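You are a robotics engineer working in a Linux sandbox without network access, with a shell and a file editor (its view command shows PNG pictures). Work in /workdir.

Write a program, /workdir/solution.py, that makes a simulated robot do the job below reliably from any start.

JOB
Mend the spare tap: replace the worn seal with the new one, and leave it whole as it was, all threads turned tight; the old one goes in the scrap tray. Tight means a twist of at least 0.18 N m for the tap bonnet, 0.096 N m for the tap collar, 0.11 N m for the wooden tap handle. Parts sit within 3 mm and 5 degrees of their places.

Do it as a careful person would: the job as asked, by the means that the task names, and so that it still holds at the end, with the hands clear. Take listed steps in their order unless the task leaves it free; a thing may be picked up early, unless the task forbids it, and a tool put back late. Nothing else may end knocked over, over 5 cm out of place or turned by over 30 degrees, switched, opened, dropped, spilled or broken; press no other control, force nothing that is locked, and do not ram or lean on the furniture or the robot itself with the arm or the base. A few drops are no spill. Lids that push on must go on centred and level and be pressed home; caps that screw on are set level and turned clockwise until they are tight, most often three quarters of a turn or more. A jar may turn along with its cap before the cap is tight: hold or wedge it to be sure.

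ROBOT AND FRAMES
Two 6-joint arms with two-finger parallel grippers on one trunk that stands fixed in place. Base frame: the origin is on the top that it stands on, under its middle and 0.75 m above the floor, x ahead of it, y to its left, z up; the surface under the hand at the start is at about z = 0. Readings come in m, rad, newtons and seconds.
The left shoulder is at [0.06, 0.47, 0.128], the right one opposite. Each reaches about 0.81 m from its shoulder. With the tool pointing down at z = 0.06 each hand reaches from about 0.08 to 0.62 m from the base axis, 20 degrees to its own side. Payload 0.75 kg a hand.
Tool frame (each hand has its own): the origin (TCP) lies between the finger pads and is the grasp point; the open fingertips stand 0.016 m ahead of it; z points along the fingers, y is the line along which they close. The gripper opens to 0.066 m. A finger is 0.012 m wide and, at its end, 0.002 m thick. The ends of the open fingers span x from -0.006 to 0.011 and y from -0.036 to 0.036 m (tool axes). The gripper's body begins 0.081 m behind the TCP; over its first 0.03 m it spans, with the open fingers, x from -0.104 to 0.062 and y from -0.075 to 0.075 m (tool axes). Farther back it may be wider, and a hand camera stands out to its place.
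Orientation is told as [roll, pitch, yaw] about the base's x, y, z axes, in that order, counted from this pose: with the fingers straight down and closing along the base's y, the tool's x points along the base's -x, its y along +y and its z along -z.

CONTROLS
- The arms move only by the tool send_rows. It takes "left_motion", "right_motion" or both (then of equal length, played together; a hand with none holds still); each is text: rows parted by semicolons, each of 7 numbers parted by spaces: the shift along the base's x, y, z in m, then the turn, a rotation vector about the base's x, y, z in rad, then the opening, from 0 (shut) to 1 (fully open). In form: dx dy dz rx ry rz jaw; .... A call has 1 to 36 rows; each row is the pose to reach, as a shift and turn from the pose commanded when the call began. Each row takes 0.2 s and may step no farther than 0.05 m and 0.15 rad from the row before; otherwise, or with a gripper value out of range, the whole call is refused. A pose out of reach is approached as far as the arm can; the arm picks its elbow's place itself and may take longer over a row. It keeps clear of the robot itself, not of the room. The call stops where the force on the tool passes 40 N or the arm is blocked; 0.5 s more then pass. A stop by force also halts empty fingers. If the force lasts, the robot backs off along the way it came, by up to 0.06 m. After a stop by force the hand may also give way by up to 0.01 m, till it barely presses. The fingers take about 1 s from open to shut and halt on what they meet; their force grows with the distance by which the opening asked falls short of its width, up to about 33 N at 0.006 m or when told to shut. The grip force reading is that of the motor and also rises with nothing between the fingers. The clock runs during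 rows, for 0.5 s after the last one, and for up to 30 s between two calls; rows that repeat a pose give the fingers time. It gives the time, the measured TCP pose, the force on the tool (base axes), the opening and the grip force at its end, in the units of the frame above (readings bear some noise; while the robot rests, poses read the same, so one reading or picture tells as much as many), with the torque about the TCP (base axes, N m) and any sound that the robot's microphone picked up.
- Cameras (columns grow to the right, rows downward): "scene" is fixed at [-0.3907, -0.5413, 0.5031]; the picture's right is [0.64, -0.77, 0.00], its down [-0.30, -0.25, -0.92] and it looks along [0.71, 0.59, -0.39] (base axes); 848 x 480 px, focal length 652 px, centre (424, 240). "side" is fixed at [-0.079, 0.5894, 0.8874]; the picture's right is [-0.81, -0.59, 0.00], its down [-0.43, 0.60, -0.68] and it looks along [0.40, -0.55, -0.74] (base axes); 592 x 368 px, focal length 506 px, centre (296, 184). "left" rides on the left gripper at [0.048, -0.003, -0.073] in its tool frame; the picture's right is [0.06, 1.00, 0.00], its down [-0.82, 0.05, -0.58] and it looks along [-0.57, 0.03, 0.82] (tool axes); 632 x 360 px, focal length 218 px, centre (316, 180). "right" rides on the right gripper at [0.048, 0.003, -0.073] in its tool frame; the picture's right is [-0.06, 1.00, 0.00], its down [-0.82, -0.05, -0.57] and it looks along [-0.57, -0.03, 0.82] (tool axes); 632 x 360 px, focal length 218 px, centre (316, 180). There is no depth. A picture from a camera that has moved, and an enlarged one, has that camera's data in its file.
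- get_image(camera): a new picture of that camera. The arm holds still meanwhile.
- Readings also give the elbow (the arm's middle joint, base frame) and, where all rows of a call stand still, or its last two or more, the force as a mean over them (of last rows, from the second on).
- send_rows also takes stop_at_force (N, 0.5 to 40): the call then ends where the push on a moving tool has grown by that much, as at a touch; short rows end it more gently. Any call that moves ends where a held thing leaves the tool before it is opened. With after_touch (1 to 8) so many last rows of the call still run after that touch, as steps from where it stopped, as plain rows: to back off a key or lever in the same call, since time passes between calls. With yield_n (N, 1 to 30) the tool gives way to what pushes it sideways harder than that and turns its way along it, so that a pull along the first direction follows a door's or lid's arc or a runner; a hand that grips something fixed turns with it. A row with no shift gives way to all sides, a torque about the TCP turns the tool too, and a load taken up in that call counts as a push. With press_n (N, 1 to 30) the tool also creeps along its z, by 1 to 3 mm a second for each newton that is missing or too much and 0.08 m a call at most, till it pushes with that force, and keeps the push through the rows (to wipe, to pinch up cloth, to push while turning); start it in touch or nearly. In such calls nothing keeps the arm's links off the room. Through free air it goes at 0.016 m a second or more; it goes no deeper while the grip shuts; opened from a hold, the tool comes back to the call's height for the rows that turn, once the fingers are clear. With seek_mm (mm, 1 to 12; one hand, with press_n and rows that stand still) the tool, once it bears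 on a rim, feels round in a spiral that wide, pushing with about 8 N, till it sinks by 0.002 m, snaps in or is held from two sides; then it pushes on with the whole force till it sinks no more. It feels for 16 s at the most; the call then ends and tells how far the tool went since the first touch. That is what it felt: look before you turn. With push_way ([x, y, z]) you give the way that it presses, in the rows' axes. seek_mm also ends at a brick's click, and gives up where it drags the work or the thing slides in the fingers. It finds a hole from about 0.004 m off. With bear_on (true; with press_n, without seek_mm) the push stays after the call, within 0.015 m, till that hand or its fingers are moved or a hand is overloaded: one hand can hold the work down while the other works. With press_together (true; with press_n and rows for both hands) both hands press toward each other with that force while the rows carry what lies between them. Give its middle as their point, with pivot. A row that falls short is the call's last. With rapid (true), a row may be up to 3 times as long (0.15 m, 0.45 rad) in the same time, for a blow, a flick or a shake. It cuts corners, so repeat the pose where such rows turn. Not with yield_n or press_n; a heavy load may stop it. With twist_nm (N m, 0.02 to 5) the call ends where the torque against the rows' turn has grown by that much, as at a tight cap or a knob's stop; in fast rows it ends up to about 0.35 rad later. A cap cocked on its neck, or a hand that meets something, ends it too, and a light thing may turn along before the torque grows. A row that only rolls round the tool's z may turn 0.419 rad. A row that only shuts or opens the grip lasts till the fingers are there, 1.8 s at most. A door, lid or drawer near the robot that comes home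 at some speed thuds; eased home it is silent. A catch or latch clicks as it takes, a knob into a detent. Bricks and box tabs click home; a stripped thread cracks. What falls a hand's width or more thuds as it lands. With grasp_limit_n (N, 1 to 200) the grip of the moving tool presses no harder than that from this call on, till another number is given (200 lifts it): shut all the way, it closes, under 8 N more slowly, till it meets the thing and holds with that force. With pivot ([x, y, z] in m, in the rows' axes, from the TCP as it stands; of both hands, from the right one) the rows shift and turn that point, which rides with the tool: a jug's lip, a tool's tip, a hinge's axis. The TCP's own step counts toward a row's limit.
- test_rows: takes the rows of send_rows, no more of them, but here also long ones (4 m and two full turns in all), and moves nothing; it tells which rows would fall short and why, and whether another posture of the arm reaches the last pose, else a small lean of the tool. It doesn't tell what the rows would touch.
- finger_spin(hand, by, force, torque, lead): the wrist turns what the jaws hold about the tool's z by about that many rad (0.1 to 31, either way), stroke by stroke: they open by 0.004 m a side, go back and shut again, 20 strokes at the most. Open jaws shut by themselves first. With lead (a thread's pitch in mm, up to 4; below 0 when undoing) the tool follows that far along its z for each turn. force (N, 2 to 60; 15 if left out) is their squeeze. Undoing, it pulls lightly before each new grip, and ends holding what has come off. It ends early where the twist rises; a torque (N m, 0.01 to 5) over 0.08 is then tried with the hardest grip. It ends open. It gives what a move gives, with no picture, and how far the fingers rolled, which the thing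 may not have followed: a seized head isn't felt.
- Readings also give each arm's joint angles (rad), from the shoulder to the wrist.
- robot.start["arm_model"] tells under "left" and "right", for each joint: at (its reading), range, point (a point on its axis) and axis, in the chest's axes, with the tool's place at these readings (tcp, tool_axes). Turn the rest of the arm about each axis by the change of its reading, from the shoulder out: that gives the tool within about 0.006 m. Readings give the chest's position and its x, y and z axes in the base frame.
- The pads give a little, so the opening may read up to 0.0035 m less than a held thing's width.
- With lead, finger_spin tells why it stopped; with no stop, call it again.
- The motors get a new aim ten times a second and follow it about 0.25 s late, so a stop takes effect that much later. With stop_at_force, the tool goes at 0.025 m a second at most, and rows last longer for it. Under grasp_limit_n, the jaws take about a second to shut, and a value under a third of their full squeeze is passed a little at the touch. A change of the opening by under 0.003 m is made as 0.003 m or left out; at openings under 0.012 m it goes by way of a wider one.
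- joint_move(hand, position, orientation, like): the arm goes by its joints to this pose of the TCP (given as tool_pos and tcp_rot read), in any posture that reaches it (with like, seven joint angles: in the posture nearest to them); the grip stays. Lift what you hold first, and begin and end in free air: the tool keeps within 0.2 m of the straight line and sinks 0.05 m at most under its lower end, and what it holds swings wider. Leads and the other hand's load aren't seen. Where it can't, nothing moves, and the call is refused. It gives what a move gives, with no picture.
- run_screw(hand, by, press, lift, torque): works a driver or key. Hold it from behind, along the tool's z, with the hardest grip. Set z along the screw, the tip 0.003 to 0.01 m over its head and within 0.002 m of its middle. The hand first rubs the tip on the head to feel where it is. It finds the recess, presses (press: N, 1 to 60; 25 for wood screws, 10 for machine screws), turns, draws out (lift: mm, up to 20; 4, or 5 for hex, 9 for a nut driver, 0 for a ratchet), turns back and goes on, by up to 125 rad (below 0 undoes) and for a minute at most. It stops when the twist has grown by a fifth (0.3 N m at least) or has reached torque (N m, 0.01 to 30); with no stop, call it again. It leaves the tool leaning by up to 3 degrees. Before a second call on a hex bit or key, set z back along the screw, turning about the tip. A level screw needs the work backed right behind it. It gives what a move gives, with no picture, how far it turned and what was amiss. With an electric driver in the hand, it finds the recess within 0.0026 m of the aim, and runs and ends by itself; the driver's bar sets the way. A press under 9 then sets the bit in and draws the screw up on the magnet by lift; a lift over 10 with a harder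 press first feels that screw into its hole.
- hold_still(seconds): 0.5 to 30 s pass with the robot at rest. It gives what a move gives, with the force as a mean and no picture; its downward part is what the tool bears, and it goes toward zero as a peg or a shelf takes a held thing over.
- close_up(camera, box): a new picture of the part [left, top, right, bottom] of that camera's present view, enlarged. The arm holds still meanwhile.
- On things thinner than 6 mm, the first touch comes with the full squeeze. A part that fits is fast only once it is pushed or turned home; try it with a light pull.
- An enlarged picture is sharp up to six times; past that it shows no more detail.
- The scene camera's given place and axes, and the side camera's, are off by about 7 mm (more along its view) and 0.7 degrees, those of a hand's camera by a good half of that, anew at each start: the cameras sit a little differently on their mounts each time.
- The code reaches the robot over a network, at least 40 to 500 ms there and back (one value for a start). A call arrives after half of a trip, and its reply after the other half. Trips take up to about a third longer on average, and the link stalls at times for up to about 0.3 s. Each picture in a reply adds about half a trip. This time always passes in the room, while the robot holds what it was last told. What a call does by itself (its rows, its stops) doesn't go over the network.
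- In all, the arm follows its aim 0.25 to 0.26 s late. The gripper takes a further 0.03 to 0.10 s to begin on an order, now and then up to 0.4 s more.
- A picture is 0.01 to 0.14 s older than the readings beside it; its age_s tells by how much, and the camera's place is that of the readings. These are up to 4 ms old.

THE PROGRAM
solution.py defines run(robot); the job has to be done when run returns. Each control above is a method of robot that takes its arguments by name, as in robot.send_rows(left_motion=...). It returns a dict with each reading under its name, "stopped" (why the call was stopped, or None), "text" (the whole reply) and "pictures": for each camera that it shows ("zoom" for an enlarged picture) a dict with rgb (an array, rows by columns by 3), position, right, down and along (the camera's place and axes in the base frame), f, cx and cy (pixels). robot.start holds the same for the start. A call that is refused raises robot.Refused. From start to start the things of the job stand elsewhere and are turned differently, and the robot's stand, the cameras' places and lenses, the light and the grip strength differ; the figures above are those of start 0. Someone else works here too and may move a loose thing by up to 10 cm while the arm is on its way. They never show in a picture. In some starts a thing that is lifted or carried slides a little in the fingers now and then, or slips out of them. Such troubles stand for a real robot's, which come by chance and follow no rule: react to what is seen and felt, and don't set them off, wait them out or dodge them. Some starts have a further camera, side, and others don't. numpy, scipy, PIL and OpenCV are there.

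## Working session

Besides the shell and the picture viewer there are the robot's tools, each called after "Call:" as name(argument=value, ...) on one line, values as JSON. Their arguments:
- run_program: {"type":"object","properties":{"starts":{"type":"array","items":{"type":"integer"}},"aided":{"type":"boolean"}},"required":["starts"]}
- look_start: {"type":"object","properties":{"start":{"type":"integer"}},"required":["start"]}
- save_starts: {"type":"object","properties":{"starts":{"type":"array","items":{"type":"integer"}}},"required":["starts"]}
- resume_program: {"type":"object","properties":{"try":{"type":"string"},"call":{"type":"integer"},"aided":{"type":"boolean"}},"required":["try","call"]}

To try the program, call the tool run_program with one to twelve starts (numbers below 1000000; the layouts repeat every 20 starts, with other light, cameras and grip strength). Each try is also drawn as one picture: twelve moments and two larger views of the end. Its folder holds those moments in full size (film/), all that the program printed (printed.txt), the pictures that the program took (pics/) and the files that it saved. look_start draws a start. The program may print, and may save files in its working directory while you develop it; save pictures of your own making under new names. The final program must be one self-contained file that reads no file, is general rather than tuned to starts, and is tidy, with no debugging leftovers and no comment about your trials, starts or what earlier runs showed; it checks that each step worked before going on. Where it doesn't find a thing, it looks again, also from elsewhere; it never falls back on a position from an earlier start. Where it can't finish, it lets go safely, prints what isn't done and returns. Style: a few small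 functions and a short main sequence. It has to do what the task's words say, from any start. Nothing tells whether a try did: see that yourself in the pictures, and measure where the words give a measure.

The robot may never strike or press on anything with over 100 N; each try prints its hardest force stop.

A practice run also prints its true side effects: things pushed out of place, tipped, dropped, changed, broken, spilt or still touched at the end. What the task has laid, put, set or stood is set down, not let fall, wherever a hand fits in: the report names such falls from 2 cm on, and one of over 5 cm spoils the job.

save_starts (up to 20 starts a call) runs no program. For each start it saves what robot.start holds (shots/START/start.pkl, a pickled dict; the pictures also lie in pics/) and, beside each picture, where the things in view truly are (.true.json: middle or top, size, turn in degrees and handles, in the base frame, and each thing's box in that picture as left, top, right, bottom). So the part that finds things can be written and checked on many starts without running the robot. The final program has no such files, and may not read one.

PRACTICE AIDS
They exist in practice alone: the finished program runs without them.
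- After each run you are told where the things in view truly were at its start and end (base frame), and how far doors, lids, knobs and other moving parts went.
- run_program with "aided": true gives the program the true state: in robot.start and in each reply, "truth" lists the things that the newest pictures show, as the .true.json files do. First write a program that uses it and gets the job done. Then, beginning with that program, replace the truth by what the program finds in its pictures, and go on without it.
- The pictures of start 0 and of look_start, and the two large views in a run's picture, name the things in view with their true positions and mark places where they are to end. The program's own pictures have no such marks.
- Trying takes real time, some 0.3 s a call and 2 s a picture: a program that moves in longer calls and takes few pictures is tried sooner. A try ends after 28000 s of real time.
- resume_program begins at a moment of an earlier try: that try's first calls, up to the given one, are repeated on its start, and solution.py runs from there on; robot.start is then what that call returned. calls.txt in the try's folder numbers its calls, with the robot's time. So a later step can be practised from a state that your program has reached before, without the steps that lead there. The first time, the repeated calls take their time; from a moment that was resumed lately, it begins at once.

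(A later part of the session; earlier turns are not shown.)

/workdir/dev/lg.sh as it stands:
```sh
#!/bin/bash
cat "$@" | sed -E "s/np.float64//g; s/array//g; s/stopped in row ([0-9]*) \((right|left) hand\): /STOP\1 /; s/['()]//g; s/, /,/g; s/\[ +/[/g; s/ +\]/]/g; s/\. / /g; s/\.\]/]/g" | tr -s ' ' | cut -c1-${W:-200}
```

```bash
cd /workdir; for s in 4 11; do echo "### $s"; grep -E "^==|!!|stock|find_" runs/025_start$s/log.txt | W=130 dev/lg.sh; done; echo; awk '/== scrap/{f=1} f' runs/025_start14/log.txt | grep -v sweep | head -32 | W=150 dev/lg.sh; echo; awk '/== scrap/{f=1} /== mount/{f=0} f' runs/025_start11/log.txt | tail -22 | W=170 dev/lg.sh
```

```text
### 4
== park_handle call 10 t 18.1
 sweep<take_stock<take_stock #11 p [322.4 -226.3 319.3] t [0 -0.5] gap 65.9 F [-2.5 -2.1 -2.4] T 0.0 q6 0.75 
 sweep<take_stock<take_stock #13 p [338.5 -350.3 329.7] t [13.4 24.4] gap 65.9 F [3.3 0.4 2.8] T 0.01 q6 -0.10 
 sweep<take_stock<take_stock #15 p [211.8 -373.5 314] t [25.6 5.7] gap 65.9 F [1.8 1.1 1.8] T 0.05 q6 1.42 
 sweep<take_stock<take_stock #17 p [142.3 -313.2 337.2] t [0.6 16.4] gap 65.9 F [-1.4 -0.4 -2] T -0.05 q6 1.16 
 sweep<take_stock<take_stock #19 p [109.3 -174.2 309.1] t [15.9 -16.9] gap 65.9 F [0.6 -3 -1.9] T 0.04 q6 1.26 
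 sweep<take_stock<take_stock #21 p [159.4 -22.8 316.8] t [22.2 15.5] gap 65.9 F [0 -4.5 -1.9] T -0.03 q6 2.17 
 sweep<take_stock<take_stock #23 p [238.5 -76.6 301.6] t [-6.1 0.6] gap 65.9 F [-1.9 -4.9 -3.4] T -0.04 q6 1.16 
 sweep<take_stock<take_stock #25 p [320 -15.5 318.2] t [4.4 26] gap 65.9 F [2.3 3.1 1.2] T -0.02 q6 0.70 
 sweep<take_stock<take_stock #27 p [229 -172.5 320.8] t [23.1 -9.4] gap 65.9 F [0.8 2.9 0.5] T 0.08 q6 0.07 
 sweep<take_stock<take_stock #29 p [228.5 -299.6 302.5] t [-10.6 -9.1] gap 65.9 F [1.8 1.7 1.4] T -0.05 q6 0.09 
 sweep<take_stock<take_stock #31 p [252.1 -367.5 361.6] t [16 11] gap 65.9 F [2.2 1.2 2.8] T 0.0 q6 -0.75 
 sweep<take_stock<take_stock #33 p [381.4 -274 317.4] t [5.4 9.3] gap 65.9 F [-2.5 -1.3 -2.9] T -0.05 q6 -1.08 
 sweep<take_stock<take_stock #35 p [288.2 -238.5 309] t [-14.2 20.8] gap 65.9 F [4 3.1 3.2] T 0.05 q6 0.00 
 sweep<take_stock<take_stock #37 p [215.4 -247.7 312] t [0.8 0.3] gap 65.9 F [0.9 2.5 2.2] T 0.01 q6 0.76 
 overlook<find_tap<take_stock #39 p [206.7 -246.5 319.6] t [-5.9 42.2] gap 65.9 F [1.5 1.8 1.3] T -0.08 q6 -0.61 
 overlook<find_tap<take_stock #41 p [69.7 -213.6 294.2] t [16.6 30.5] gap 65.9 F [0.1 -0.4 -1.6] T 0.02 q6 0.56 
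 fit v002 find_tap [131.4 -73.7 -0.3] d [-32.6 -7.7 -0.3] s 0.18 tool [122.4 -37.3 347.8] 
 fit v004 find_tap [163.6 -59.2 -4.6] d [-0.4 6.8 -4.6] s 0.65 tool [98.1 -61.3 358] 
 fit v006 find_tap [163.6 -58.8 141.5] d [0 0.4 -2.1] s 0.82 tool [14 8.9 261.2] 
 stock [worn seal,washer,bonnet,collar,handle] [0.1636 -0.0592 -0.0046] None
== park_collar call 142 t 222.3
== park_bonnet call 230 t 352.9
== park_washer call 322 t 487.7
== scrap_seal call 374 t 10.5
 sweep<take_stock<take_stock #375 p [319.3 223.7 317.7] t [-0.3 0.5] gap 65.9 F [-3 1.9 -2.4] T -0.02 q6 0.76 
 sweep<take_stock<take_stock #377 p [340.3 353.8 330.9] t [13.6 -24.3] gap 65.9 F [2.7 0.9 2.6] T -0.03 q6 -0.11 
 sweep<take_stock<take_stock #379 p [212.7 373.2 312.1] t [25.6 -5.8] gap 65.9 F [0.8 -0.7 2.5] T -0.03 q6 1.41 
 sweep<take_stock<take_stock #381 p [142.1 311.1 337.8] t [0.2 -16.1] gap 65.9 F [-0.2 0.2 -1.9] T 0.0 q6 1.16 
 sweep<take_stock<take_stock #383 p [109.8 174.4 309.1] t [16.1 16.4] gap 65.9 F [0.8 2.5 -2] T -0.06 q6 1.27 
 sweep<take_stock<take_stock #385 p [160.8 23 317] t [22.2 -15.3] gap 65.9 F [-0.7 3.1 -1.5] T 0.01 q6 2.17 
 sweep<take_stock<take_stock #387 p [236.7 74.7 301.8] t [-6.3 -0.5] gap 65.9 F [-1.9 4.3 -2.6] T 0.02 q6 1.17 
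 sweep<take_stock<take_stock #389 p [323.4 17 319.9] t [4.5 -26.4] gap 65.9 F [3.1 -5.5 3.2] T -0.01 q6 0.69 
 sweep<take_stock<take_stock #391 p [225 173.3 318.1] t [23.5 9.9] gap 65.9 F [1.8 -3.5 1.7] T -0.03 q6 0.09 
 sweep<take_stock<take_stock #393 p [230.2 299.1 305.3] t [-10.7 8.7] gap 65.9 F [2.3 -2 1.4] T 0.01 q6 0.09 
 sweep<take_stock<take_stock #395 p [251.4 366.8 359.8] t [15.9 -11.1] gap 65.9 F [1.1 -0.9 2.1] T 0.02 q6 -0.75 
 sweep<take_stock<take_stock #397 p [380.8 273.9 316.6] t [5.4 -8.8] gap 65.9 F [-3.1 1 -2.9] T -0.01 q6 -1.07 
 sweep<take_stock<take_stock #399 p [289.6 238 309.2] t [-13.5 -20.7] gap 65.9 F [3 -0.8 1.5] T 0.0 q6 0.01 
 sweep<take_stock<take_stock #401 p [213.4 247.6 313.4] t [0.6 -0.3] gap 65.9 F [0.1 -3 2.2] T 0.0 q6 0.76 
 overlook<find_tap<take_stock #403 p [124.4 92 311.6] t [8.3 -32.7] gap 65.9 F [0.1 -0.6 1.7] T -0.01 q6 0.20 
 overlook<find_tap<take_stock #405 p [240.7 120.2 309.8] t [-16.1 -36.9] gap 65.9 F [-2 2.8 -1.2] T 0.04 q6 -0.42 
 fit v049 find_tap [162.8 -68.4 -2.7] d [-0.9 -7.4 2.4] s 0.36 tool [52.7 4.5 349.3] 
 fit v051 find_tap [162.1 -66.8 0.3] d [-1.6 -5.8 5.4] s 0.33 tool [52.4 4.2 345.8] 
 fit v053 find_tap [162.4 -69.3 110.8] d [-0.5 -1 1.5] s 0.41 tool [-14.4 -4.3 258.1] 
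 stock [worn seal] [0.1628 -0.0684 -0.0027] [0.128 0.13 0.004]
== mount_seal call 462 t 556.4
 overlook<find_loose<pick #465 p [164.6 -309.7 309.8] t [-15 -3.5] gap 41.8 F [-1.3 -1.8 -1.4] T -0.01 q6 -0.39 
 overlook<find_loose<pick #467 p [58.5 -275.1 309.6] t [3 -12.9] gap 41.8 F [0.5 -1.9 -2.3] T 0.06 q6 0.33 
 fit v062 find_loose [96.8 -310.4 21.9] d [2.8 5.6 9.9] s 0.83 tool [-18.4 -4.4 295.6] 
!! stopped #527
### 11
== park_handle call 7 t 7.4
 sweep<take_stock<take_stock #8 p [319.7 -225.2 317.4] t [-0.2 -0.3] gap 65.9 F [-2.9 -2.1 -3.9] T 0.02 q6 0.76 
 sweep<take_stock<take_stock #10 p [339.8 -353.1 330.2] t [13.6 24.5] gap 65.9 F [2 -0.6 2.7] T 0.01 q6 -0.12 
 sweep<take_stock<take_stock #12 p [211.4 -373.2 313.7] t [25.6 5.6] gap 65.9 F [0.4 1.1 1.9] T 0.03 q6 1.42 
 sweep<take_stock<take_stock #14 p [141.9 -313.7 337.2] t [0.6 16.3] gap 65.9 F [-1 -1.2 -2] T 0.01 q6 1.16 
 sweep<take_stock<take_stock #16 p [110.6 -174.5 309.1] t [15.9 -17] gap 65.9 F [1.3 -2.7 -2.1] T 0.05 q6 1.26 
 sweep<take_stock<take_stock #18 p [159.3 -21.4 316.9] t [22.2 15.5] gap 65.9 F [0.5 -4.5 -3.4] T 0.0 q6 2.17 
 sweep<take_stock<take_stock #20 p [238.1 -75.8 302.4] t [-6.3 0.5] gap 65.9 F [-1.7 -4.3 -4.8] T 0.01 q6 1.16 
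 sweep<take_stock<take_stock #22 p [321.7 -15 319] t [4.7 26.4] gap 65.9 F [4.5 5.5 4.4] T 0.0 q6 0.70 
 sweep<take_stock<take_stock #24 p [227.1 -173.3 320.4] t [23.4 -9.7] gap 65.9 F [1.3 3.9 2.4] T 0.07 q6 0.08 
 sweep<take_stock<take_stock #26 p [228.5 -300.9 303.5] t [-10.7 -8.9] gap 65.9 F [3 3 2.1] T -0.05 q6 0.09 
 sweep<take_stock<take_stock #28 p [251.3 -367.8 361.2] t [15.9 11.4] gap 65.9 F [1.4 1.4 3] T -0.03 q6 -0.75 
 sweep<take_stock<take_stock #30 p [382 -272.7 316.3] t [5.4 9] gap 65.9 F [-2.6 -1.2 -2.8] T 0.0 q6 -1.07 
 sweep<take_stock<take_stock #32 p [287.1 -238.3 308.3] t [-14 20.9] gap 65.9 F [3.6 2.4 2.1] T 0.01 q6 -0.00 
 sweep<take_stock<take_stock #34 p [215.7 -248.4 311.6] t [0.5 -0] gap 65.9 F [2.5 2.3 0.6] T 0.03 q6 0.76 
 overlook<find_tap<take_stock #36 p [172.8 -311.6 308.4] t [-10.7 35.4] gap 65.9 F [1.4 0.5 1.7] T -0.05 q6 -0.72 
 overlook<find_tap<take_stock #38 p [66.4 -263.4 315.1] t [22.1 30.6] gap 65.9 F [0.9 -0.2 -2.2] T 0.11 q6 0.74 
 fit v002 find_tap [153.3 -139.6 9.4] d [5.3 14.4 9.4] s 0.18 tool [25 -67.1 337.8] 
 fit v004 find_tap [151.9 -145 -0.3] d [3.9 9 -0.3] s 0.66 tool [34.3 -71.7 342.1] 
 fit v006 find_tap [151.9 -145 145.8] d [0 0.1 -2.1] s 0.79 tool [-34.9 -7.2 230.7] 
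 stock [worn seal,washer,bonnet,collar,handle] [0.1519 -0.145 -0.0003] None
== park_collar call 130 t 173.9
== park_bonnet call 204 t 271.9
== park_washer call 293 t 382.4
== scrap_seal call 343 t 2.3
 sweep<take_stock<take_stock #344 p [321.1 225.4 317.1] t [0.1 0.6] gap 65.9 F [-2.4 2.2 -2.8] T -0.04 q6 0.75 
 sweep<take_stock<take_stock #346 p [339.2 351.7 329.9] t [13.7 -24.6] gap 65.9 F [1.9 -0.3 1.8] T -0.04 q6 -0.11 
 sweep<take_stock<take_stock #348 p [212.8 374.3 314.9] t [25.4 -5.6] gap 65.9 F [0.2 -0.5 1.5] T -0.03 q6 1.40 
 sweep<take_stock<take_stock #350 p [140.7 311.6 336.2] t [0.5 -16.4] gap 65.9 F [-0.8 1.2 -2.3] T 0.04 q6 1.18 
 sweep<take_stock<take_stock #352 p [110.3 174 310.5] t [15.9 16.8] gap 65.9 F [-0.4 2.4 -2.4] T -0.03 q6 1.26 
 sweep<take_stock<take_stock #354 p [160.5 22 317.3] t [22.2 -15.4] gap 65.9 F [0.1 2.6 -1] T 0.0 q6 2.17 
 sweep<take_stock<take_stock #356 p [237.1 75.9 300.5] t [-6.3 -0.8] gap 65.9 F [-2.2 4.4 -3.8] T 0.05 q6 1.16 
 sweep<take_stock<take_stock #358 p [321.4 14.5 318.6] t [4.6 -26.1] gap 65.9 F [3.2 -4.5 3.1] T 0.01 q6 0.71 
 sweep<take_stock<take_stock #360 p [227.4 174.4 319.8] t [23.5 9.5] gap 65.9 F [0.9 -3.4 1.2] T -0.05 q6 0.07 
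 sweep<take_stock<take_stock #362 p [229.3 300.1 303.7] t [-10.7 8.7] gap 65.9 F [1.8 -1.8 1.7] T 0.05 q6 0.09 
 sweep<take_stock<take_stock #364 p [250.8 366.3 362.1] t [16 -10.9] gap 65.9 F [0.5 -1.1 1.9] T 0.0 q6 -0.73 
 sweep<take_stock<take_stock #366 p [383.8 274.4 316.9] t [5.6 -9.1] gap 65.9 F [-1.6 1.6 -2.4] T 0.01 q6 -1.08 
 sweep<take_stock<take_stock #368 p [286.8 238.1 308.1] t [-14 -21] gap 65.9 F [3 -1.9 1.3] T -0.06 q6 0.01 
 sweep<take_stock<take_stock #370 p [215 247.6 312] t [0.6 -0.3] gap 65.9 F [1.3 -3.6 1.8] T -0.04 q6 0.76 
 overlook<find_tap<take_stock #372 p [152.8 11.4 301.4] t [-2.5 -32.1] gap 65.9 F [-1.4 3.6 -1.6] T -0.02 q6 -0.00 
 overlook<find_tap<take_stock #374 p [259 43 310.6] t [-23.7 -35.9] gap 65.9 F [-2.2 2.4 -1.1] T 0.06 q6 -0.30 
 fit v047 find_tap [149.2 -138.6 4.1] d [-2.4 6.5 5.2] s 0.30 tool [36 27.4 329.5] 
 fit v049 find_tap [148.5 -139.9 3.5] d [-3.1 5.2 4.6] s 0.34 tool [35.6 26.5 330.8] 
 fit v051 find_tap [148.9 -139.7 115.9] d [0.5 0.1 0.4] s 0.38 tool [-21.4 -1 237.8] 
 stock [worn seal] [0.1485 -0.1399 0.0035] [0.248 0.186 0.004]
== mount_seal call 438 t 436.8
 overlook<find_loose<pick #441 p [222.8 -353.3 309.4] t [-13.6 1.4] gap 42.1 F [-1.7 -1.2 -2.1] T -0.02 q6 -0.36 
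 overlook<find_loose<pick #443 p [130.3 -276.2 311.3] t [6 -10.8] gap 42.1 F [0 -1.3 -2.9] T 0.05 q6 0.39 
 fit v060 find_loose [160.8 -324.8 24.5] d [-1.2 9.2 12.5] s 0.84 tool [-20.4 5.5 291.6] 
!! stopped #501

== scrap_seal call 353 t 8.2
 overlook<find_tap<take_stock #382 p [198.9 93.3 309.3] t [29.1 -22.6] gap 66.0 F [0.7 0.5 1.2] T 0.02 q6 0.43 
 overlook<find_tap<take_stock #384 p [318 145.2 312.8] t [6.2 -35.9] gap 66.0 F [-1.7 0.8 -2.4] T 0.04 q6 -0.28 
 fit v047 find_tap [323.3 -22.6 0.4] d [-10.8 -3.6 -2.3] s 0.40 tool [55.2 -45.8 344.9] 
 fit v049 find_tap [322.8 -22.4 1] d [-11.2 -3.4 -1.7] s 0.42 tool [55.2 -45.8 344.1] 
 fit v051 find_tap [322.5 -22.2 113.2] d [-0.3 0.1 0.2] s 0.43 tool [-8.8 -12.8 258.1] 
 stock [worn seal] [0.3228 -0.0224 0.001] [0.31 0.214 0.004]
 grip<approach<pick #386 p [317.7 144.4 313.4] t [5.7 -36.2] gap 42.0 F [-2.1 2 -2.4] T 0.07 q6 -0.28 
 roll<travel<approach #387 p [317 144.5 313.6] t [5.6 -36.1] gap 42.0 F [-2.4 2.2 -1.9] T 0.02 q6 -0.56 
 travel<approach<pick #388 p [358.4 -0.6 199.7] t [7.8 -17.2] gap 42.0 F [-4.1 5.2 -2] T -0.02 q6 -0.07 
 travel<approach<pick #389 p [363.3 -0.7 196.1] t [9.1 -17.1] gap 42.0 F [3.5 -3.4 1.5] T -0.01 q6 -0.06 
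 fit v052 approach [348.2 0.8 12.5] d [25.3 23.2 11.5] s 0.23 tool [69.8 -14.1 169.7] 
!! worn seal: not seen where it should be #390
 grip<let_go<let_go #391 p [363.4 -0.6 195.8] t [9.2 -17.1] gap 42.0 F [2.4 -3.1 2] T 0.01 q6 -0.06 
 travel<home<home #392 p [362.4 0.8 199.8] t [9 -16.6] gap 42.0 F [-1.5 1.5 -2.3] T -0.03 q6 -0.06 
 travel<home<home #393 p [196.9 255.2 333.4] t [0.8 -1.2] gap 42.0 F [1.4 -2.1 2.9] T -0.01 q6 0.03 
 travel<home<home #394 p [312.4 473.7 317.1] t [-0.9 -0.1] gap 42.0 F [-3.1 -0.9 -2] T 0.02 q6 0.02 
 travel<home<home #395 p [286.6 470.4 321.8] t [0.7 0.2] gap 42.0 F [2.6 0.3 1.7] T -0.03 q6 0.04 
 travel<home<home #396 p [279.8 470.3 320.7] t [0.4 -0.1] gap 42.0 F [0.9 -0.1 1] T -0.02 q6 0.04 
 overlook<find_tap<take_stock #425 p [190.2 93.1 309.2] t [28.2 -23.2] gap 42.0 F [0.1 0.3 1.3] T 0.03 q6 0.43 
 overlook<find_tap<take_stock #427 p [308.8 139 312.7] t [5.3 -36] gap 42.0 F [-2.2 1.9 -2] T 0.06 q6 -0.27 
 fit v054 find_tap [323.4 -22.6 -0.1] d [0.5 -0.2 -1.1] s 0.37 tool [53.2 -32.7 349.5] 
 fit v056 find_tap [323.1 -22.8 0.4] d [0.3 -0.4 -0.6] s 0.40 tool [52.8 -32.8 349.1] 
 fit v058 find_tap [322.7 -22.4 112.8] d [-0.4 0.3 0.4] s 0.40 tool [-10.9 -0.7 262.2] 
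 stock [worn seal] [0.3231 -0.0228 0.0004] [0.31 0.214 0.004]
 grip<approach<pick #429 p [308.6 138.1 313.4] t [5 -36.2] gap 42.0 F [-1.3 0.9 -1.3] T 0.06 q6 -0.28 
 roll<travel<approach #430 p [307.8 138.4 314] t [4.7 -36.2] gap 42.0 F [-0.9 0.9 -1.5] T 0.01 q6 -0.55 
 travel<approach<pick #431 p [357.5 2 200.1] t [8 -17.3] gap 42.0 F [-2.8 5.5 -2] T 0.0 q6 -0.07 
 travel<approach<pick #432 p [362 1.8 199] t [9.1 -16.8] gap 42.0 F [-2.9 4.2 -0.4] T -0.02 q6 -0.06 
 fit v059 approach [348.2 -0.4 11.9] d [25.1 22.3 11.5] s 0.24 tool [67.2 -14.1 174.7] 
!! worn seal: not seen where it should be #433
 grip<let_go<let_go #434 p [362 1.6 199.1] t [9.1 -16.9] gap 42.0 F [-2.8 4.9 -1.2] T 0.0 q6 -0.06 

 travel<check_tray<scrap #416 p [145.7 -132.1 194.3] t [4.7 -33.3] gap 20.8 F [-0.1 2.6 -0.7] T 0.02 q6 -0.06 
 travel<check_tray<scrap #417 p [97 220.8 221.1] t [0.5 -1] gap 20.8 F [-0.4 -2.9 0.9] T -0.01 q6 -0.05 
 travel<check_tray<scrap #418 p [194.4 264.4 209.3] t [0.3 -0.2] gap 20.8 F [0 0 0.8] T -0.01 q6 -0.06 
 travel<check_tray<scrap #419 p [245.8 188.4 200.1] t [-0.5 0.4] gap 20.8 F [-1.1 1.8 -2.2] T 0.0 q6 -0.06 
 travel<check_tray<scrap #420 p [248.6 184.5 205.6] t [0 -0.1] gap 20.8 F [-1.6 2.1 -1.6] T 0.02 q6 -0.06 
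 set_down<scrap #422 p [242.3 186.3 60.2] t [17.9 -30.3] gap 20.8 F [1 0.1 1.3] T -0.02 q6 -0.38 
 fit v057 in_hand [247.5 178.3 44.3] d [1.5 -1.6 0.5] s 0.69 tool [1.8 0.4 18.1] 
 settle<set_down<scrap #424 p [241.2 191.9 32.2] t [18.2 -28.6] gap 20.8 F [1.6 -0.1 1.5] T -0.03 q6 -0.40 
 settle<set_down<scrap #425 p [242 192.4 32.9] t [19.2 -29.1] gap 20.8 F [0.3 -1 1.2] T 0.02 q6 -0.33 
 touch_down<set_down<scrap #426 p [242.3 191.6 24] t [19.6 -29.5] gap 20.8 F [0.2 -0.5 -0.2] T 0.04 q6 -0.17 STOP8 the force on the tool changed by as much
 touch_down<set_down<scrap #427 p [242.3 192.3 24] t [19.3 -29.3] gap 20.8 F [-0.6 -1.3 1.7] T 0.06 q6 -0.12 STOP4 the force on the tool changed by as much
 grip<set_down<scrap #428 p [243.3 193.3 24.4] t [19.4 -29.3] gap 37.0 F [1 -1.4 -0.5] T 0.07 q6 -0.10 
 fit v058 set_down [244.3 182.6 6.1] d [-3.7 -2 -1.9] s 0.67 tool [3.6 -5.5 19.8] 
 grip<set_down<scrap #430 p [243.5 193.8 24.4] t [19.4 -29.2] gap 41.8 F [1.4 -1.4 -0.9] T 0.01 q6 -0.10 
 travel<check_tray<scrap #431 p [242.1 198.9 35.8] t [18.9 -28.5] gap 41.8 F [0.6 -0.7 -2.9] T 0.0 q6 -0.14 left hand out of reach,approached as far as the arm can: ro
 travel<check_tray<scrap #432 p [250.1 185 212] t [2.3 0.3] gap 41.8 F [-1.1 1.9 -0.2] T -0.01 q6 -0.03 
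 travel<check_tray<scrap #433 p [244.9 180.4 209.8] t [0.1 -0.3] gap 41.8 F [-0.3 0.5 0.2] T 0.01 q6 -0.06 
 truth stand [149,-143,76] -93.0/0 new [161,-322,27] -63.0/0 worn [247,180,7] -55.0/0
 travel<home<home #435 p [195 257.2 313.8] t [-0.9 1.3] gap 41.8 F [-0.3 -0.7 -1.4] T 0.02 q6 -0.05 
 travel<home<home #436 p [299.4 467.3 324.1] t [0.6 -0.1] gap 41.8 F [-2.1 0.5 -2.5] T 0.02 q6 -0.07 
 travel<home<home #437 p [286.5 470.4 320.6] t [0.5 0.1] gap 41.8 F [3.1 0.3 2.1] T -0.03 q6 -0.05 
 travel<home<home #438 p [279.5 470.5 320.4] t [0.1 -0.2] gap 41.8 F [1.9 0.5 1.4] T 0.01 q6 -0.07 
```

```bash
cd /workdir; ls; ls dev; wc -l dev/*.py; cat dev/core.py
```

```text
dev
mont.py
pics
runs
shots
solution.py
start0
tools_starts.py
ba.py
ba2.py
ba3.py
build.sh
c.py
core.py
dbg.py
emb.sh
exp.py
job.py
lg.sh
lib0.py
maps.py
off.py
old
res.py
steps
sv.py
vision.py
  108 dev/ba.py
   33 dev/ba2.py
   44 dev/ba3.py
    7 dev/c.py
  292 dev/core.py
  107 dev/dbg.py
   28 dev/exp.py
  452 dev/job.py
   23 dev/lib0.py
   83 dev/maps.py
   34 dev/off.py
    8 dev/res.py
    9 dev/sv.py
   66 dev/vision.py
 1294 total
import itertools
from dataclasses import dataclass

import cv2
import numpy as np
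from scipy.optimize import least_squares
from scipy.spatial.transform import Rotation

UP = np.array([0., 0., 1.])
DOWN = np.diag([-1., 1., -1.])
SPAN = 0.066
TIP = 0.016
JOINTS = [0, 1, 3, 4, 5, 6]
LEAN = 0.014
GAIN, EXTRA = 0.8, 0.8
LAG = np.array([1.5, 11.5, 6.0]) / 1000


class Trouble(Exception):
    """A step did not work."""


def rot(vector):
    return Rotation.from_rotvec(vector).as_matrix()


def vec(matrix):
    return Rotation.from_matrix(matrix).as_rotvec()


def norm(v):
    return np.linalg.norm(v, axis=-1)


def unit(v):
    return v / (norm(v)[..., None] + 1e-12)


def at(place, z):
    return np.array([place[0], place[1], z])


def heading(angle):
    return np.stack([np.cos(angle), np.sin(angle), 0 * angle], -1)


def upright(yaw):
    return rot(yaw * UP) @ DOWN


def camera_axes(picture):
    return Rotation.from_matrix(np.array([picture[k] for k in ("right", "down", "along")]).T).as_matrix()


class View:
    def __init__(self, picture, place=None, axes=None):
        self.rgb, self.f = picture["rgb"], picture["f"]
        self.centre = np.array([picture["cx"], picture["cy"]]) - 0.5
        self.place = np.array(picture["position"]) if place is None else place
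        self.axes = camera_axes(picture) if axes is None else axes

    def pixel(self, points):
        seen = (points - self.place) @ self.axes
        return seen[..., :2] / np.maximum(seen[..., 2:], 1e-3) * self.f + self.centre

    def ray(self, pixel):
        flat = (np.asarray(pixel) - self.centre) / self.f
        return np.concatenate([flat, np.ones_like(flat[..., :1])], -1) @ self.axes.T

    def on_level(self, pixel, z):
        ray = self.ray(pixel)
        return self.place + ray * (z - self.place[2]) / np.minimum(ray[..., 2:], -1e-3)

    def scale(self, point):
        return self.f / ((point - self.place) @ self.axes[:, 2])

    def shows(self, points):
        """Which points lie in the picture and are not hidden by the fingers."""
        pixels, (place, axes) = self.pixel(points), self.tool
        eye, rays = (self.place - place) @ axes, (points - self.place) @ axes
        _, y, z = np.moveaxis(eye + rays * eye[0] / np.maximum(-rays[..., :1], eye[0]), -1, 0)
        hidden = (abs(y) > self.gap / 2) & (z < 0.035)
        return ((pixels > 0) & (pixels < np.array(self.rgb.shape[1::-1]) - 1)).all(-1) & ~hidden

    def box(self, points, margin):
        """The part of the picture that holds some points, with a margin in m around them."""
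        size, pixels = np.array(self.rgb.shape[1::-1]), self.pixel(points)
        room = margin * self.scale(points)[:, None]
        low, high = (pixels - room).min(0), (pixels + room).max(0)
        half = size * np.clip(((high - low) / size).max() / 2, 1 / 12, 1 / 2)
        middle = np.clip((low + high) / 2, half, size - half)
        return [int(round(v)) for v in (*(middle - half), *(middle + half))]


class Arm:
    def __init__(self, robot, side):
        self.robot, self.side, self.reply = robot, side, robot.start
        self.model = robot.start["arm_model"][side]
        self.chest = np.array(robot.start["chest position"])
        self.shoulder = self.chest + self.model["point"][1]
        self.errors = np.zeros(13)
        self.lead = np.zeros(3)
        self.stopped = ""
        self.sign = 1 if side == "right" else -1
        self.jaw = 1.0
        self.aim = -UP
        self.picture = robot.start["pictures"][side]
        place, axes = self.reading()
        self.mount = axes.T @ (self.picture["position"] - place), axes.T @ camera_axes(self.picture)

    def get(self, name):
        return np.array(self.reply[f"{self.side}_{name}"])

    def reading(self):
        return self.get("tool_pos"), Rotation.from_euler("xyz", self.get("tcp_rot")).as_matrix() @ DOWN

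    def jacobian(self):
        turn, shift, columns = np.eye(3), np.zeros(3), []
        change = self.get("joint angles") - self.model["at"]
        for k in JOINTS:
            axis, point = np.array(self.model["axis"][k]), self.chest + self.model["point"][k]
            columns.append([*np.cross(turn @ axis, self.get("tool_pos") - turn @ point - shift), *turn @ axis])
            step = rot(axis * change[k])
            turn, shift = turn @ step, shift + turn @ (point - step @ point)
        return np.array(columns).T

    def corrected(self, place, axes, jacobian):
        sag = np.cross(UP, axes[:, 2]) @ jacobian[3:] * [0, 0, 0, 1, 1, 0]
        twist = jacobian @ (self.errors[:6] + self.errors[12] * sag)
        return place + twist[:3], rot(twist[3:]) @ axes

    def pose(self):
        return self.corrected(*self.reading(), self.jacobian())

    def camera(self, place, axes):
        return place + axes @ (self.mount[0] + self.errors[6:9]), axes @ self.mount[1] @ rot(self.errors[9:12])

    def view(self, picture, jacobian):
        axes = camera_axes(picture) @ self.mount[1].T
        tool = self.corrected(picture["position"] - axes @ self.mount[0], axes, jacobian)
        view = View(picture, *self.camera(*tool))
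        view.tool, view.gap = tool, self.get("finger_gap")
        return view

    def look(self, points=None, margin=0.0):
        if points is None:
            picture = self.picture = self.robot.get_image(camera=self.side)["pictures"][self.side]
        else:
            box = View(self.picture, *self.camera(*self.pose())).box(points, margin)
            picture = self.robot.close_up(camera=self.side, box=box)["pictures"]["zoom"]
        return self.view(picture, self.jacobian())

    def send(self, rows, **options):
        """Play rows of shift and turn, and keep track of the commanded pose."""
        place, angles = self.get("tool_pos"), self.get("joint angles")
        text = "; ".join(" ".join(f"{v:.5f}" for v in (*row, self.jaw)) for row in rows)
        self.reply = self.robot.send_rows(**{self.side + "_motion": text}, **options)
        self.stopped = self.reply["stopped"] or ""
        self.aim = self.reading()[1][:, 2] if "measured one" in self.stopped else rot(rows[-1][3:]) @ self.aim
        moved = (self.get("joint angles") - angles)[JOINTS[:3]]
        lead = self.lead + self.joint_steps(place + rows[-1][:3] - self.get("tool_pos"))
        sliding = np.clip(np.minimum(abs(moved), np.sign(moved) * (lead - self.lead + moved)) / 0.015, 0, 1)
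        lead += sliding * (np.sign(moved) * LAG - lead)
        if "press_n" in options:
            lead = LAG * np.clip(moved / 0.01, -1, 1)
        self.lead = np.zeros(3) if self.stopped else np.clip(lead, -LAG - 0.01, LAG + 0.01)
        if self.stopped and "asked" not in self.stopped:
            raise Trouble(self.stopped.split(": ", 1)[-1].split(";")[0])
        if self.jaw == 0 and not self.holds():
            raise Trouble("the fingers are empty")

    def holds(self):
        return self.jaw == 0 and self.get("finger_gap") > 0.012

    def grip(self, gap):
        self.jaw = gap / SPAN
        self.send([np.zeros(6)])

    def wrist(self):
        return self.get("joint angles")[6]

    def roll(self, to, rise=0.0, pace=0.41, about=0.0, wait=0, **options):
        """Roll the wrist to an angle, round a line that lies `about` off the TCP along the tool's x."""
        angle, offset = to - self.wrist(), about * self.pose()[1][:, 0]
        shares = np.r_[[0] * wait, np.linspace(0, 1, int(abs(angle) / pace) + 2)[1:]]
        self.send([np.r_[s * rise * UP + offset - rot(s * angle * self.aim) @ offset, s * angle * self.aim]
                   for s in shares], **options)

    def joint_steps(self, shift):
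        return np.linalg.lstsq(self.jacobian()[:3, :3], shift, rcond=0.02)[0]

    def shift(self, shift, turn=(0, 0, 0), pace=0.03, **options):
        twist = np.r_[shift, turn]
        count = int(max(norm(twist[:3]) / pace, norm(twist[3:]) / 0.14)) + 1
        self.send([twist * (k + 1) / count for k in range(count)], **options)

    def off(self, place, axes):
        now, turned = self.pose()
        return np.r_[place - now, vec(axes @ turned.T)]

    def go(self, place, axes, **options):
        self.shift(*np.split(self.off(place, axes), 2), **options)

    def nudge(self, twist, lean=LEAN, **options):
        """A small step. The shoulder sticks most, so it rests where a slight lean of the hand does as well."""
        jacobian, weights = self.jacobian(), np.array([1, 1, 1, 0.01, 0.01, 0.01])
        steps = np.linalg.lstsq(jacobian * weights[:, None] * [1, 0, 1, 1, 1, 1], twist * weights, rcond=1e-4)[0]
        if norm((jacobian @ steps - twist)[3:5]) > lean:
            steps = np.linalg.lstsq(jacobian, twist, rcond=0.01)[0]
        way, share = np.sign(steps[:3]), np.minimum(abs(steps[:3]) / 0.003, 1)
        extra = way * np.maximum(LAG - way * self.lead, 0) * share - self.lead * (share < 0.01)
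        steps = GAIN * steps + EXTRA * np.r_[extra, 0, 0, 0]
        self.shift(*np.split(jacobian @ steps, 2), pace=0.01, **options)

    def relax(self):
        """Bring the command to where the arm is, so that it pushes on nothing."""
        self.shift(*np.split(-self.jacobian()[:, :3] @ self.lead, 2))

    def settle(self, place, axes, within=0.0007, tries=8):
        """Nudge the tool till it is at a pose and at rest."""
        before = self.off(place, axes)
        for _ in range(tries):
            twist = self.off(place, axes)
            resting, before = abs(twist[2] - before[2]) < 2 * within + 0.001, twist
            if resting and norm(twist[:3] * [1, 1, 0.6]) < within and norm(twist[3:5]) < 1.3 * LEAN:
                return
            self.nudge(twist)

    def bearing(self, place):
        return np.arctan2(place[1] - self.shoulder[1], place[0] - self.shoulder[0])


def features(view):
    mask = np.full(view.rgb.shape[:2], 255, np.uint8)
    cv2.fillPoly(mask, np.array([[[0, 165], [275, 110], [200, 360], [0, 360]],
                                 [[632, 155], [365, 108], [440, 360], [632, 360]]]), 0)
    sift = cv2.SIFT_create(1200, contrastThreshold=0.01, enable_precise_upscale=True)
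    points, marks = sift.detectAndCompute(cv2.cvtColor(view.rgb, cv2.COLOR_RGB2GRAY), mask)
    flat = (np.array([p.pt for p in points]) - view.centre) / view.f
    return np.c_[flat, np.ones(len(flat))], np.sqrt(marks / marks.sum(1, keepdims=True))


def pair_up(views):
    found, pairs = [features(view) for view in views], []
    for i, j in itertools.combinations(range(len(views)), 2):
        near = cv2.BFMatcher().knnMatch(found[i][1], found[j][1], k=2)
        good = np.array([(a.queryIdx, a.trainIdx) for a, b in near if a.distance < 0.7 * b.distance])
        if len(good) >= 20:
            a, b = found[i][0][good[:, 0]], found[j][0][good[:, 1]]
            _, kept = cv2.findEssentialMat(a[:, :2], b[:, :2], np.eye(3), cv2.USAC_MAGSAC, 0.999, 1 / views[i].f)
            if kept is not None and kept.sum() >= 15:
                pairs.append((i, j, a[kept.ravel() > 0], b[kept.ravel() > 0]))
    return pairs


def ray_gaps(first, second, a, b):
    a, b, base = a @ first.axes.T, b @ second.axes.T, second.place - first.place
    slopes = np.c_[(np.cross(b, base) @ first.axes)[:, :2], (np.cross(base, a) @ second.axes)[:, :2]]
    return first.f * (np.cross(a, b) @ base) / norm(slopes)


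SURVEY = [(0.75, 0.36, 0.32, 0.0, 0.0, 0.0), (0.40, 0.30, 0.33, 0.45, -0.25, 0.3), (0.55, 0.18, 0.31, 0.1, -0.45, -0.6),
          (1.10, 0.18, 0.34, 0.3, 0.0, -0.2), (1.40, 0.30, 0.31, -0.3, -0.3, 0.2), (1.35, 0.46, 0.32, 0.3, -0.4, -0.7),
          (1.15, 0.43, 0.30, 0.0, 0.1, 0.0), (1.05, 0.52, 0.33, 0.5, -0.1, 0.3), (1.05, 0.34, 0.31, -0.2, -0.45, 1.1),
          (0.80, 0.24, 0.30, -0.15, 0.2, 0.7), (0.50, 0.22, 0.36, 0.2, -0.3, 1.2), (0.55, 0.38, 0.32, 0.15, -0.1, 1.6),
          (0.80, 0.32, 0.31, 0.4, 0.25, 0.6), (0.95, 0.27, 0.31, 0.0, 0.0, 0.2)]
SPREAD = np.array([1e-4, .02, .02, .03, .03, .05, .005, .005, .005, .005, .005, .005, .005])


def sweep(arm):
    """Pictures of the arm's half of the table from many sides, each with the arm's Jacobian."""
    shots = []
    for bearing, reach, z, roll, pitch, yaw in SURVEY:
        arm.go(at(arm.shoulder + reach * heading(arm.sign * bearing), z),
               rot([arm.sign * roll, pitch, 0]) @ upright(arm.sign * yaw))
        arm.look()
        shots.append((arm.picture, arm.jacobian()))
    return shots


def calibrate(arm, shots):
    """Find the errors of the joints and of the camera's mount that make the pictures agree with each other."""
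    pairs = pair_up([arm.view(*shot) for shot in shots])

    def misfit(scaled):
        arm.errors = scaled * SPREAD
        views = [arm.view(*shot) for shot in shots]
        gaps = np.concatenate([ray_gaps(views[i], views[j], a, b) for i, j, a, b in pairs]) / 0.4
        return np.r_[np.sign(gaps) * np.sqrt(np.log1p(gaps ** 2)), scaled]

    result = least_squares(misfit, np.zeros(13))
    arm.errors = result.x * SPREAD
```

```bash
cd /workdir; cat dev/vision.py dev/maps.py
```

```text
def outline(shape, eye):
    """Short pieces (middles and spans, m) of the edges that a turned shape shows to an eye, in the shape's own frame."""
    profile, rims, eye = np.array(shape[0], float), shape[1], eye * 1000
    toward, far = np.arctan2(eye[1], eye[0]), max(norm(eye[:2]), 1e-6)
    (r, z), (dr, dz) = profile[:-1].T, np.diff(profile, axis=0).T
    grazing = np.arccos(np.clip((r + dr / (dz + 1e-9) * (eye[2] - z)) / far, -1, 1))
    grazing = np.r_[np.pi * (eye[2] < z[0]), grazing, np.pi * (eye[2] > profile[-1, 1])]
    lines = []
    for k, side in itertools.product(range(len(r)), (-1, 1)):
        if 0 < grazing[k + 1] < np.pi:
            radii, heights = np.linspace(profile[k], profile[k + 1], int(dz[k] / 1.5) + 2).T
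            lines.append(radii[:, None] * heading(toward + side * grazing[k + 1]) + heights[:, None] * UP)
    arcs = [(*corner, *sorted(grazing[k:k + 2])) for k, corner in enumerate(profile) if tuple(corner) not in rims]
    for (radius, height, first, last), side in itertools.product(arcs + [(*rim, 0, np.pi) for rim in rims], (-1, 1)):
        angles = toward + side * np.linspace(first, last, int((last - first) * radius) + 1)
        lines.append(radius * heading(angles) + height * UP)
    points = np.concatenate([(line[1:] + line[:-1]) / 2 for line in lines])
    spans = np.concatenate([np.diff(line, axis=0) for line in lines])
    probes = points[:, None] + unit(eye - points)[:, None] * np.geomspace(0.7, 100, 24)[:, None]
    hidden = (norm(probes[..., :2]) < np.interp(probes[..., 2], profile[:, 1], profile[:, 0], 0, 0) - 0.1).any(1)
    return points[~hidden] / 1000, spans[~hidden] / 1000


def edge_field(view, blur):
    """Direction of the colour edges as a doubled angle, weighted by how clear they are."""
    smooth = cv2.GaussianBlur(np.sqrt(view.rgb.astype(np.float32) + 10), (0, 0), blur)
    gx, gy = (cv2.Sobel(smooth, -1, k, 1 - k) * blur / 8 for k in (1, 0))
    field = np.dstack([(gx * gx - gy * gy).sum(2), (2 * gx * gy).sum(2)])
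    size = np.sqrt(norm(field))[..., None] + 1e-6
    return (field / size / (size + 0.15)).astype(np.float32)


def sample(image, pixels):
    return cv2.remap(image, pixels.astype(np.float32), None, cv2.INTER_LINEAR)


def edge_match(view, field, shape, poses, axes):
    """How well a shape's outline lies on the edges, from 0 to 1, for poses given as place and small tilt."""
    middle = poses[:, :3].mean(0)
    points, spans = (v @ axes.T for v in outline(shape, (view.place - middle) @ axes))
    pixels = view.pixel(middle + points)
    u, v = (view.pixel(middle + points + spans) - pixels).T
    length = np.hypot(u, v) + 1e-9
    weight = view.shows(middle + points) / length
    found = sample(field, view.pixel(poses[:, None, :3] + points + np.cross(poses[:, None, 3:], points)))
    return found.reshape(len(poses), -1) @ (np.c_[v * v - u * u, -2 * u * v] * weight[:, None]).ravel() / (weight @ length ** 2 + 1)


def fit(views, shape, guess, span, axes=np.eye(3), lean=0.0):
    """Place, axes and score of a shape that stands within span (x, y, z) of a guess and may lean a little."""
    span, random = np.array(span, float), np.random.default_rng(0)
    step = max(0.001, span.max() / 8)
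    grid = np.meshgrid(*(np.arange(-n, n + 1) * step for n in np.ceil(span / step)), 0, 0, 0)
    poses = np.r_[guess, 0, 0, 0] + np.stack(grid, -1).reshape(-1, 6)
    for size in np.geomspace(step, 0.0001, 4):
        fields = [edge_field(view, max(0.9, 0.6 * size * view.scale(guess))) for view in views]
        jitter = np.r_[(span > 0) * size, lean * size / step, lean * size / step, 0] / 2
        for _ in range(3):
            scores = np.mean([edge_match(view, field, shape, poses, axes) for view, field in zip(views, fields)], 0)
            best = poses[np.argsort(-scores)[:12]]
            steps = random.normal(size=(300, 12)) @ (best - best[0]) / 3 + random.normal(size=(300, 6)) * jitter * random.random((300, 1))
            poses = np.r_[best[:1], best[0] + steps]
            poses[:, :3] = np.clip(poses[:, :3], guess - span - step, guess + span + step)
    return best[0, :3], rot(best[0, 3:]) @ axes, scores.max()


CELL = 0.002
GROUND = np.stack(np.meshgrid(np.arange(-0.05, 0.7, CELL), np.arange(-0.75, 0.75, CELL), indexing="ij"), -1)


def ground_map(views, z):
    """A picture from straight above of what lies at height z: the median of all views, black where unseen."""
    points, layers = np.dstack([GROUND, np.full(GROUND.shape[:2], z)]), []
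    for view in views:
        rays = points - view.place
        seen = view.shows(points) & (norm(rays[..., :2]) < -1.4 * rays[..., 2])
        layers.append(np.where(seen[..., None], sample(view.rgb, view.pixel(points)), np.uint16(999)))
    layers = np.sort(layers, 0)
    count = (layers < 999).sum(0)
    return (np.take_along_axis(layers, count[None] // 2, 0)[0] * (count > 1)).astype(np.uint8)


def blurred(image, size):
    return cv2.GaussianBlur(image.astype(np.float32), (0, 0), size / CELL)


def away(place):
    return norm(GROUND - place[:2])


def peaks(score, count=1, apart=0.03):
    """The places of the highest values of a map, some way apart."""
    places = []
    for _ in range(count):
        places.append(at(GROUND.reshape(-1, 2)[score.argmax()], 0))
        score = np.where(away(places[-1]) > apart, score, -np.inf)
    return places


def tint(colours):
    """Colour without its brightness; a camera's cast only shifts it."""
    logs = np.log(colours + 10.0)
    return logs - logs.mean(-1, keepdims=True)


def table_colour(arm, ground):
    return np.median(ground[ground.any(2) & (away(arm.shoulder + [0.28, 0, 0]) < 0.15)], 0)


def bare(colours, table):
    return norm(tint(colours) - tint(table)) < 0.08


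def clearance(arm, ground):
    """How far it is from each place to anything that is not bare table."""
    free = blurred(bare(ground, table_colour(arm, ground)) & ground.any(2), 0.003) > 0.5
    return cv2.distanceTransform(free.astype(np.uint8), cv2.DIST_L2, 5) * CELL


def dark_plates(arm, ground):
    """Where the tap's stand may be: broad patches, no brighter than the table and neither green nor brown."""
    table = table_colour(arm, ground)
    plate = ground.any(2) & (norm(tint(ground) - tint(table) - [0.075, -0.12, 0.045]) < 0.07) & (ground[..., 1] < 1.4 * table[1])
    return peaks(blurred(plate & (away(arm.shoulder) > 0.13), 0.045) * (away(arm.shoulder) < 0.65), 3, 0.05)


def yellow_tray(arm, views):
    ground = ground_map(views, 0.02)
    yellow = (tint(ground) - tint(table_colour(arm, ground))) @ [0.7, 0, -0.7] > 0.42
    patches = cv2.findContours(cv2.dilate(yellow.astype(np.uint8), np.ones((3, 3))), cv2.RETR_EXTERNAL, cv2.CHAIN_APPROX_SIMPLE)[0]
    for (column, row), size, _ in map(cv2.minAreaRect, sorted(patches, key=cv2.contourArea, reverse=True)):
        if np.allclose(np.sort(size) * CELL, [0.108, 0.138], atol=0.025):
            return at(GROUND[round(row), round(column)], 0.004)
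    raise Trouble("the tray is not to be seen")


def red_specks(views):
    """A map that is high at small red things, on the table or as high as a peg."""
    reds = [(ground_map(views, z) @ [1, -1.3, 0]).clip(0) for z in (0.008, 0.03)]
    return np.max([blurred(red, 0.005) - blurred(red, 0.025) for red in reds], 0)


def specks(ground):
    """A map that is high at small things that stand out from what is round them."""
    around = cv2.medianBlur(ground, 31)
    shade = np.log((ground[..., 1:2] + 10.0) / (around[..., 1:2] + 10.0))
    return blurred(norm(np.dstack([tint(ground) - tint(around), 0.3 * shade])), 0.005) * (blurred(ground.any(2), 0.004) > 0.99)
```

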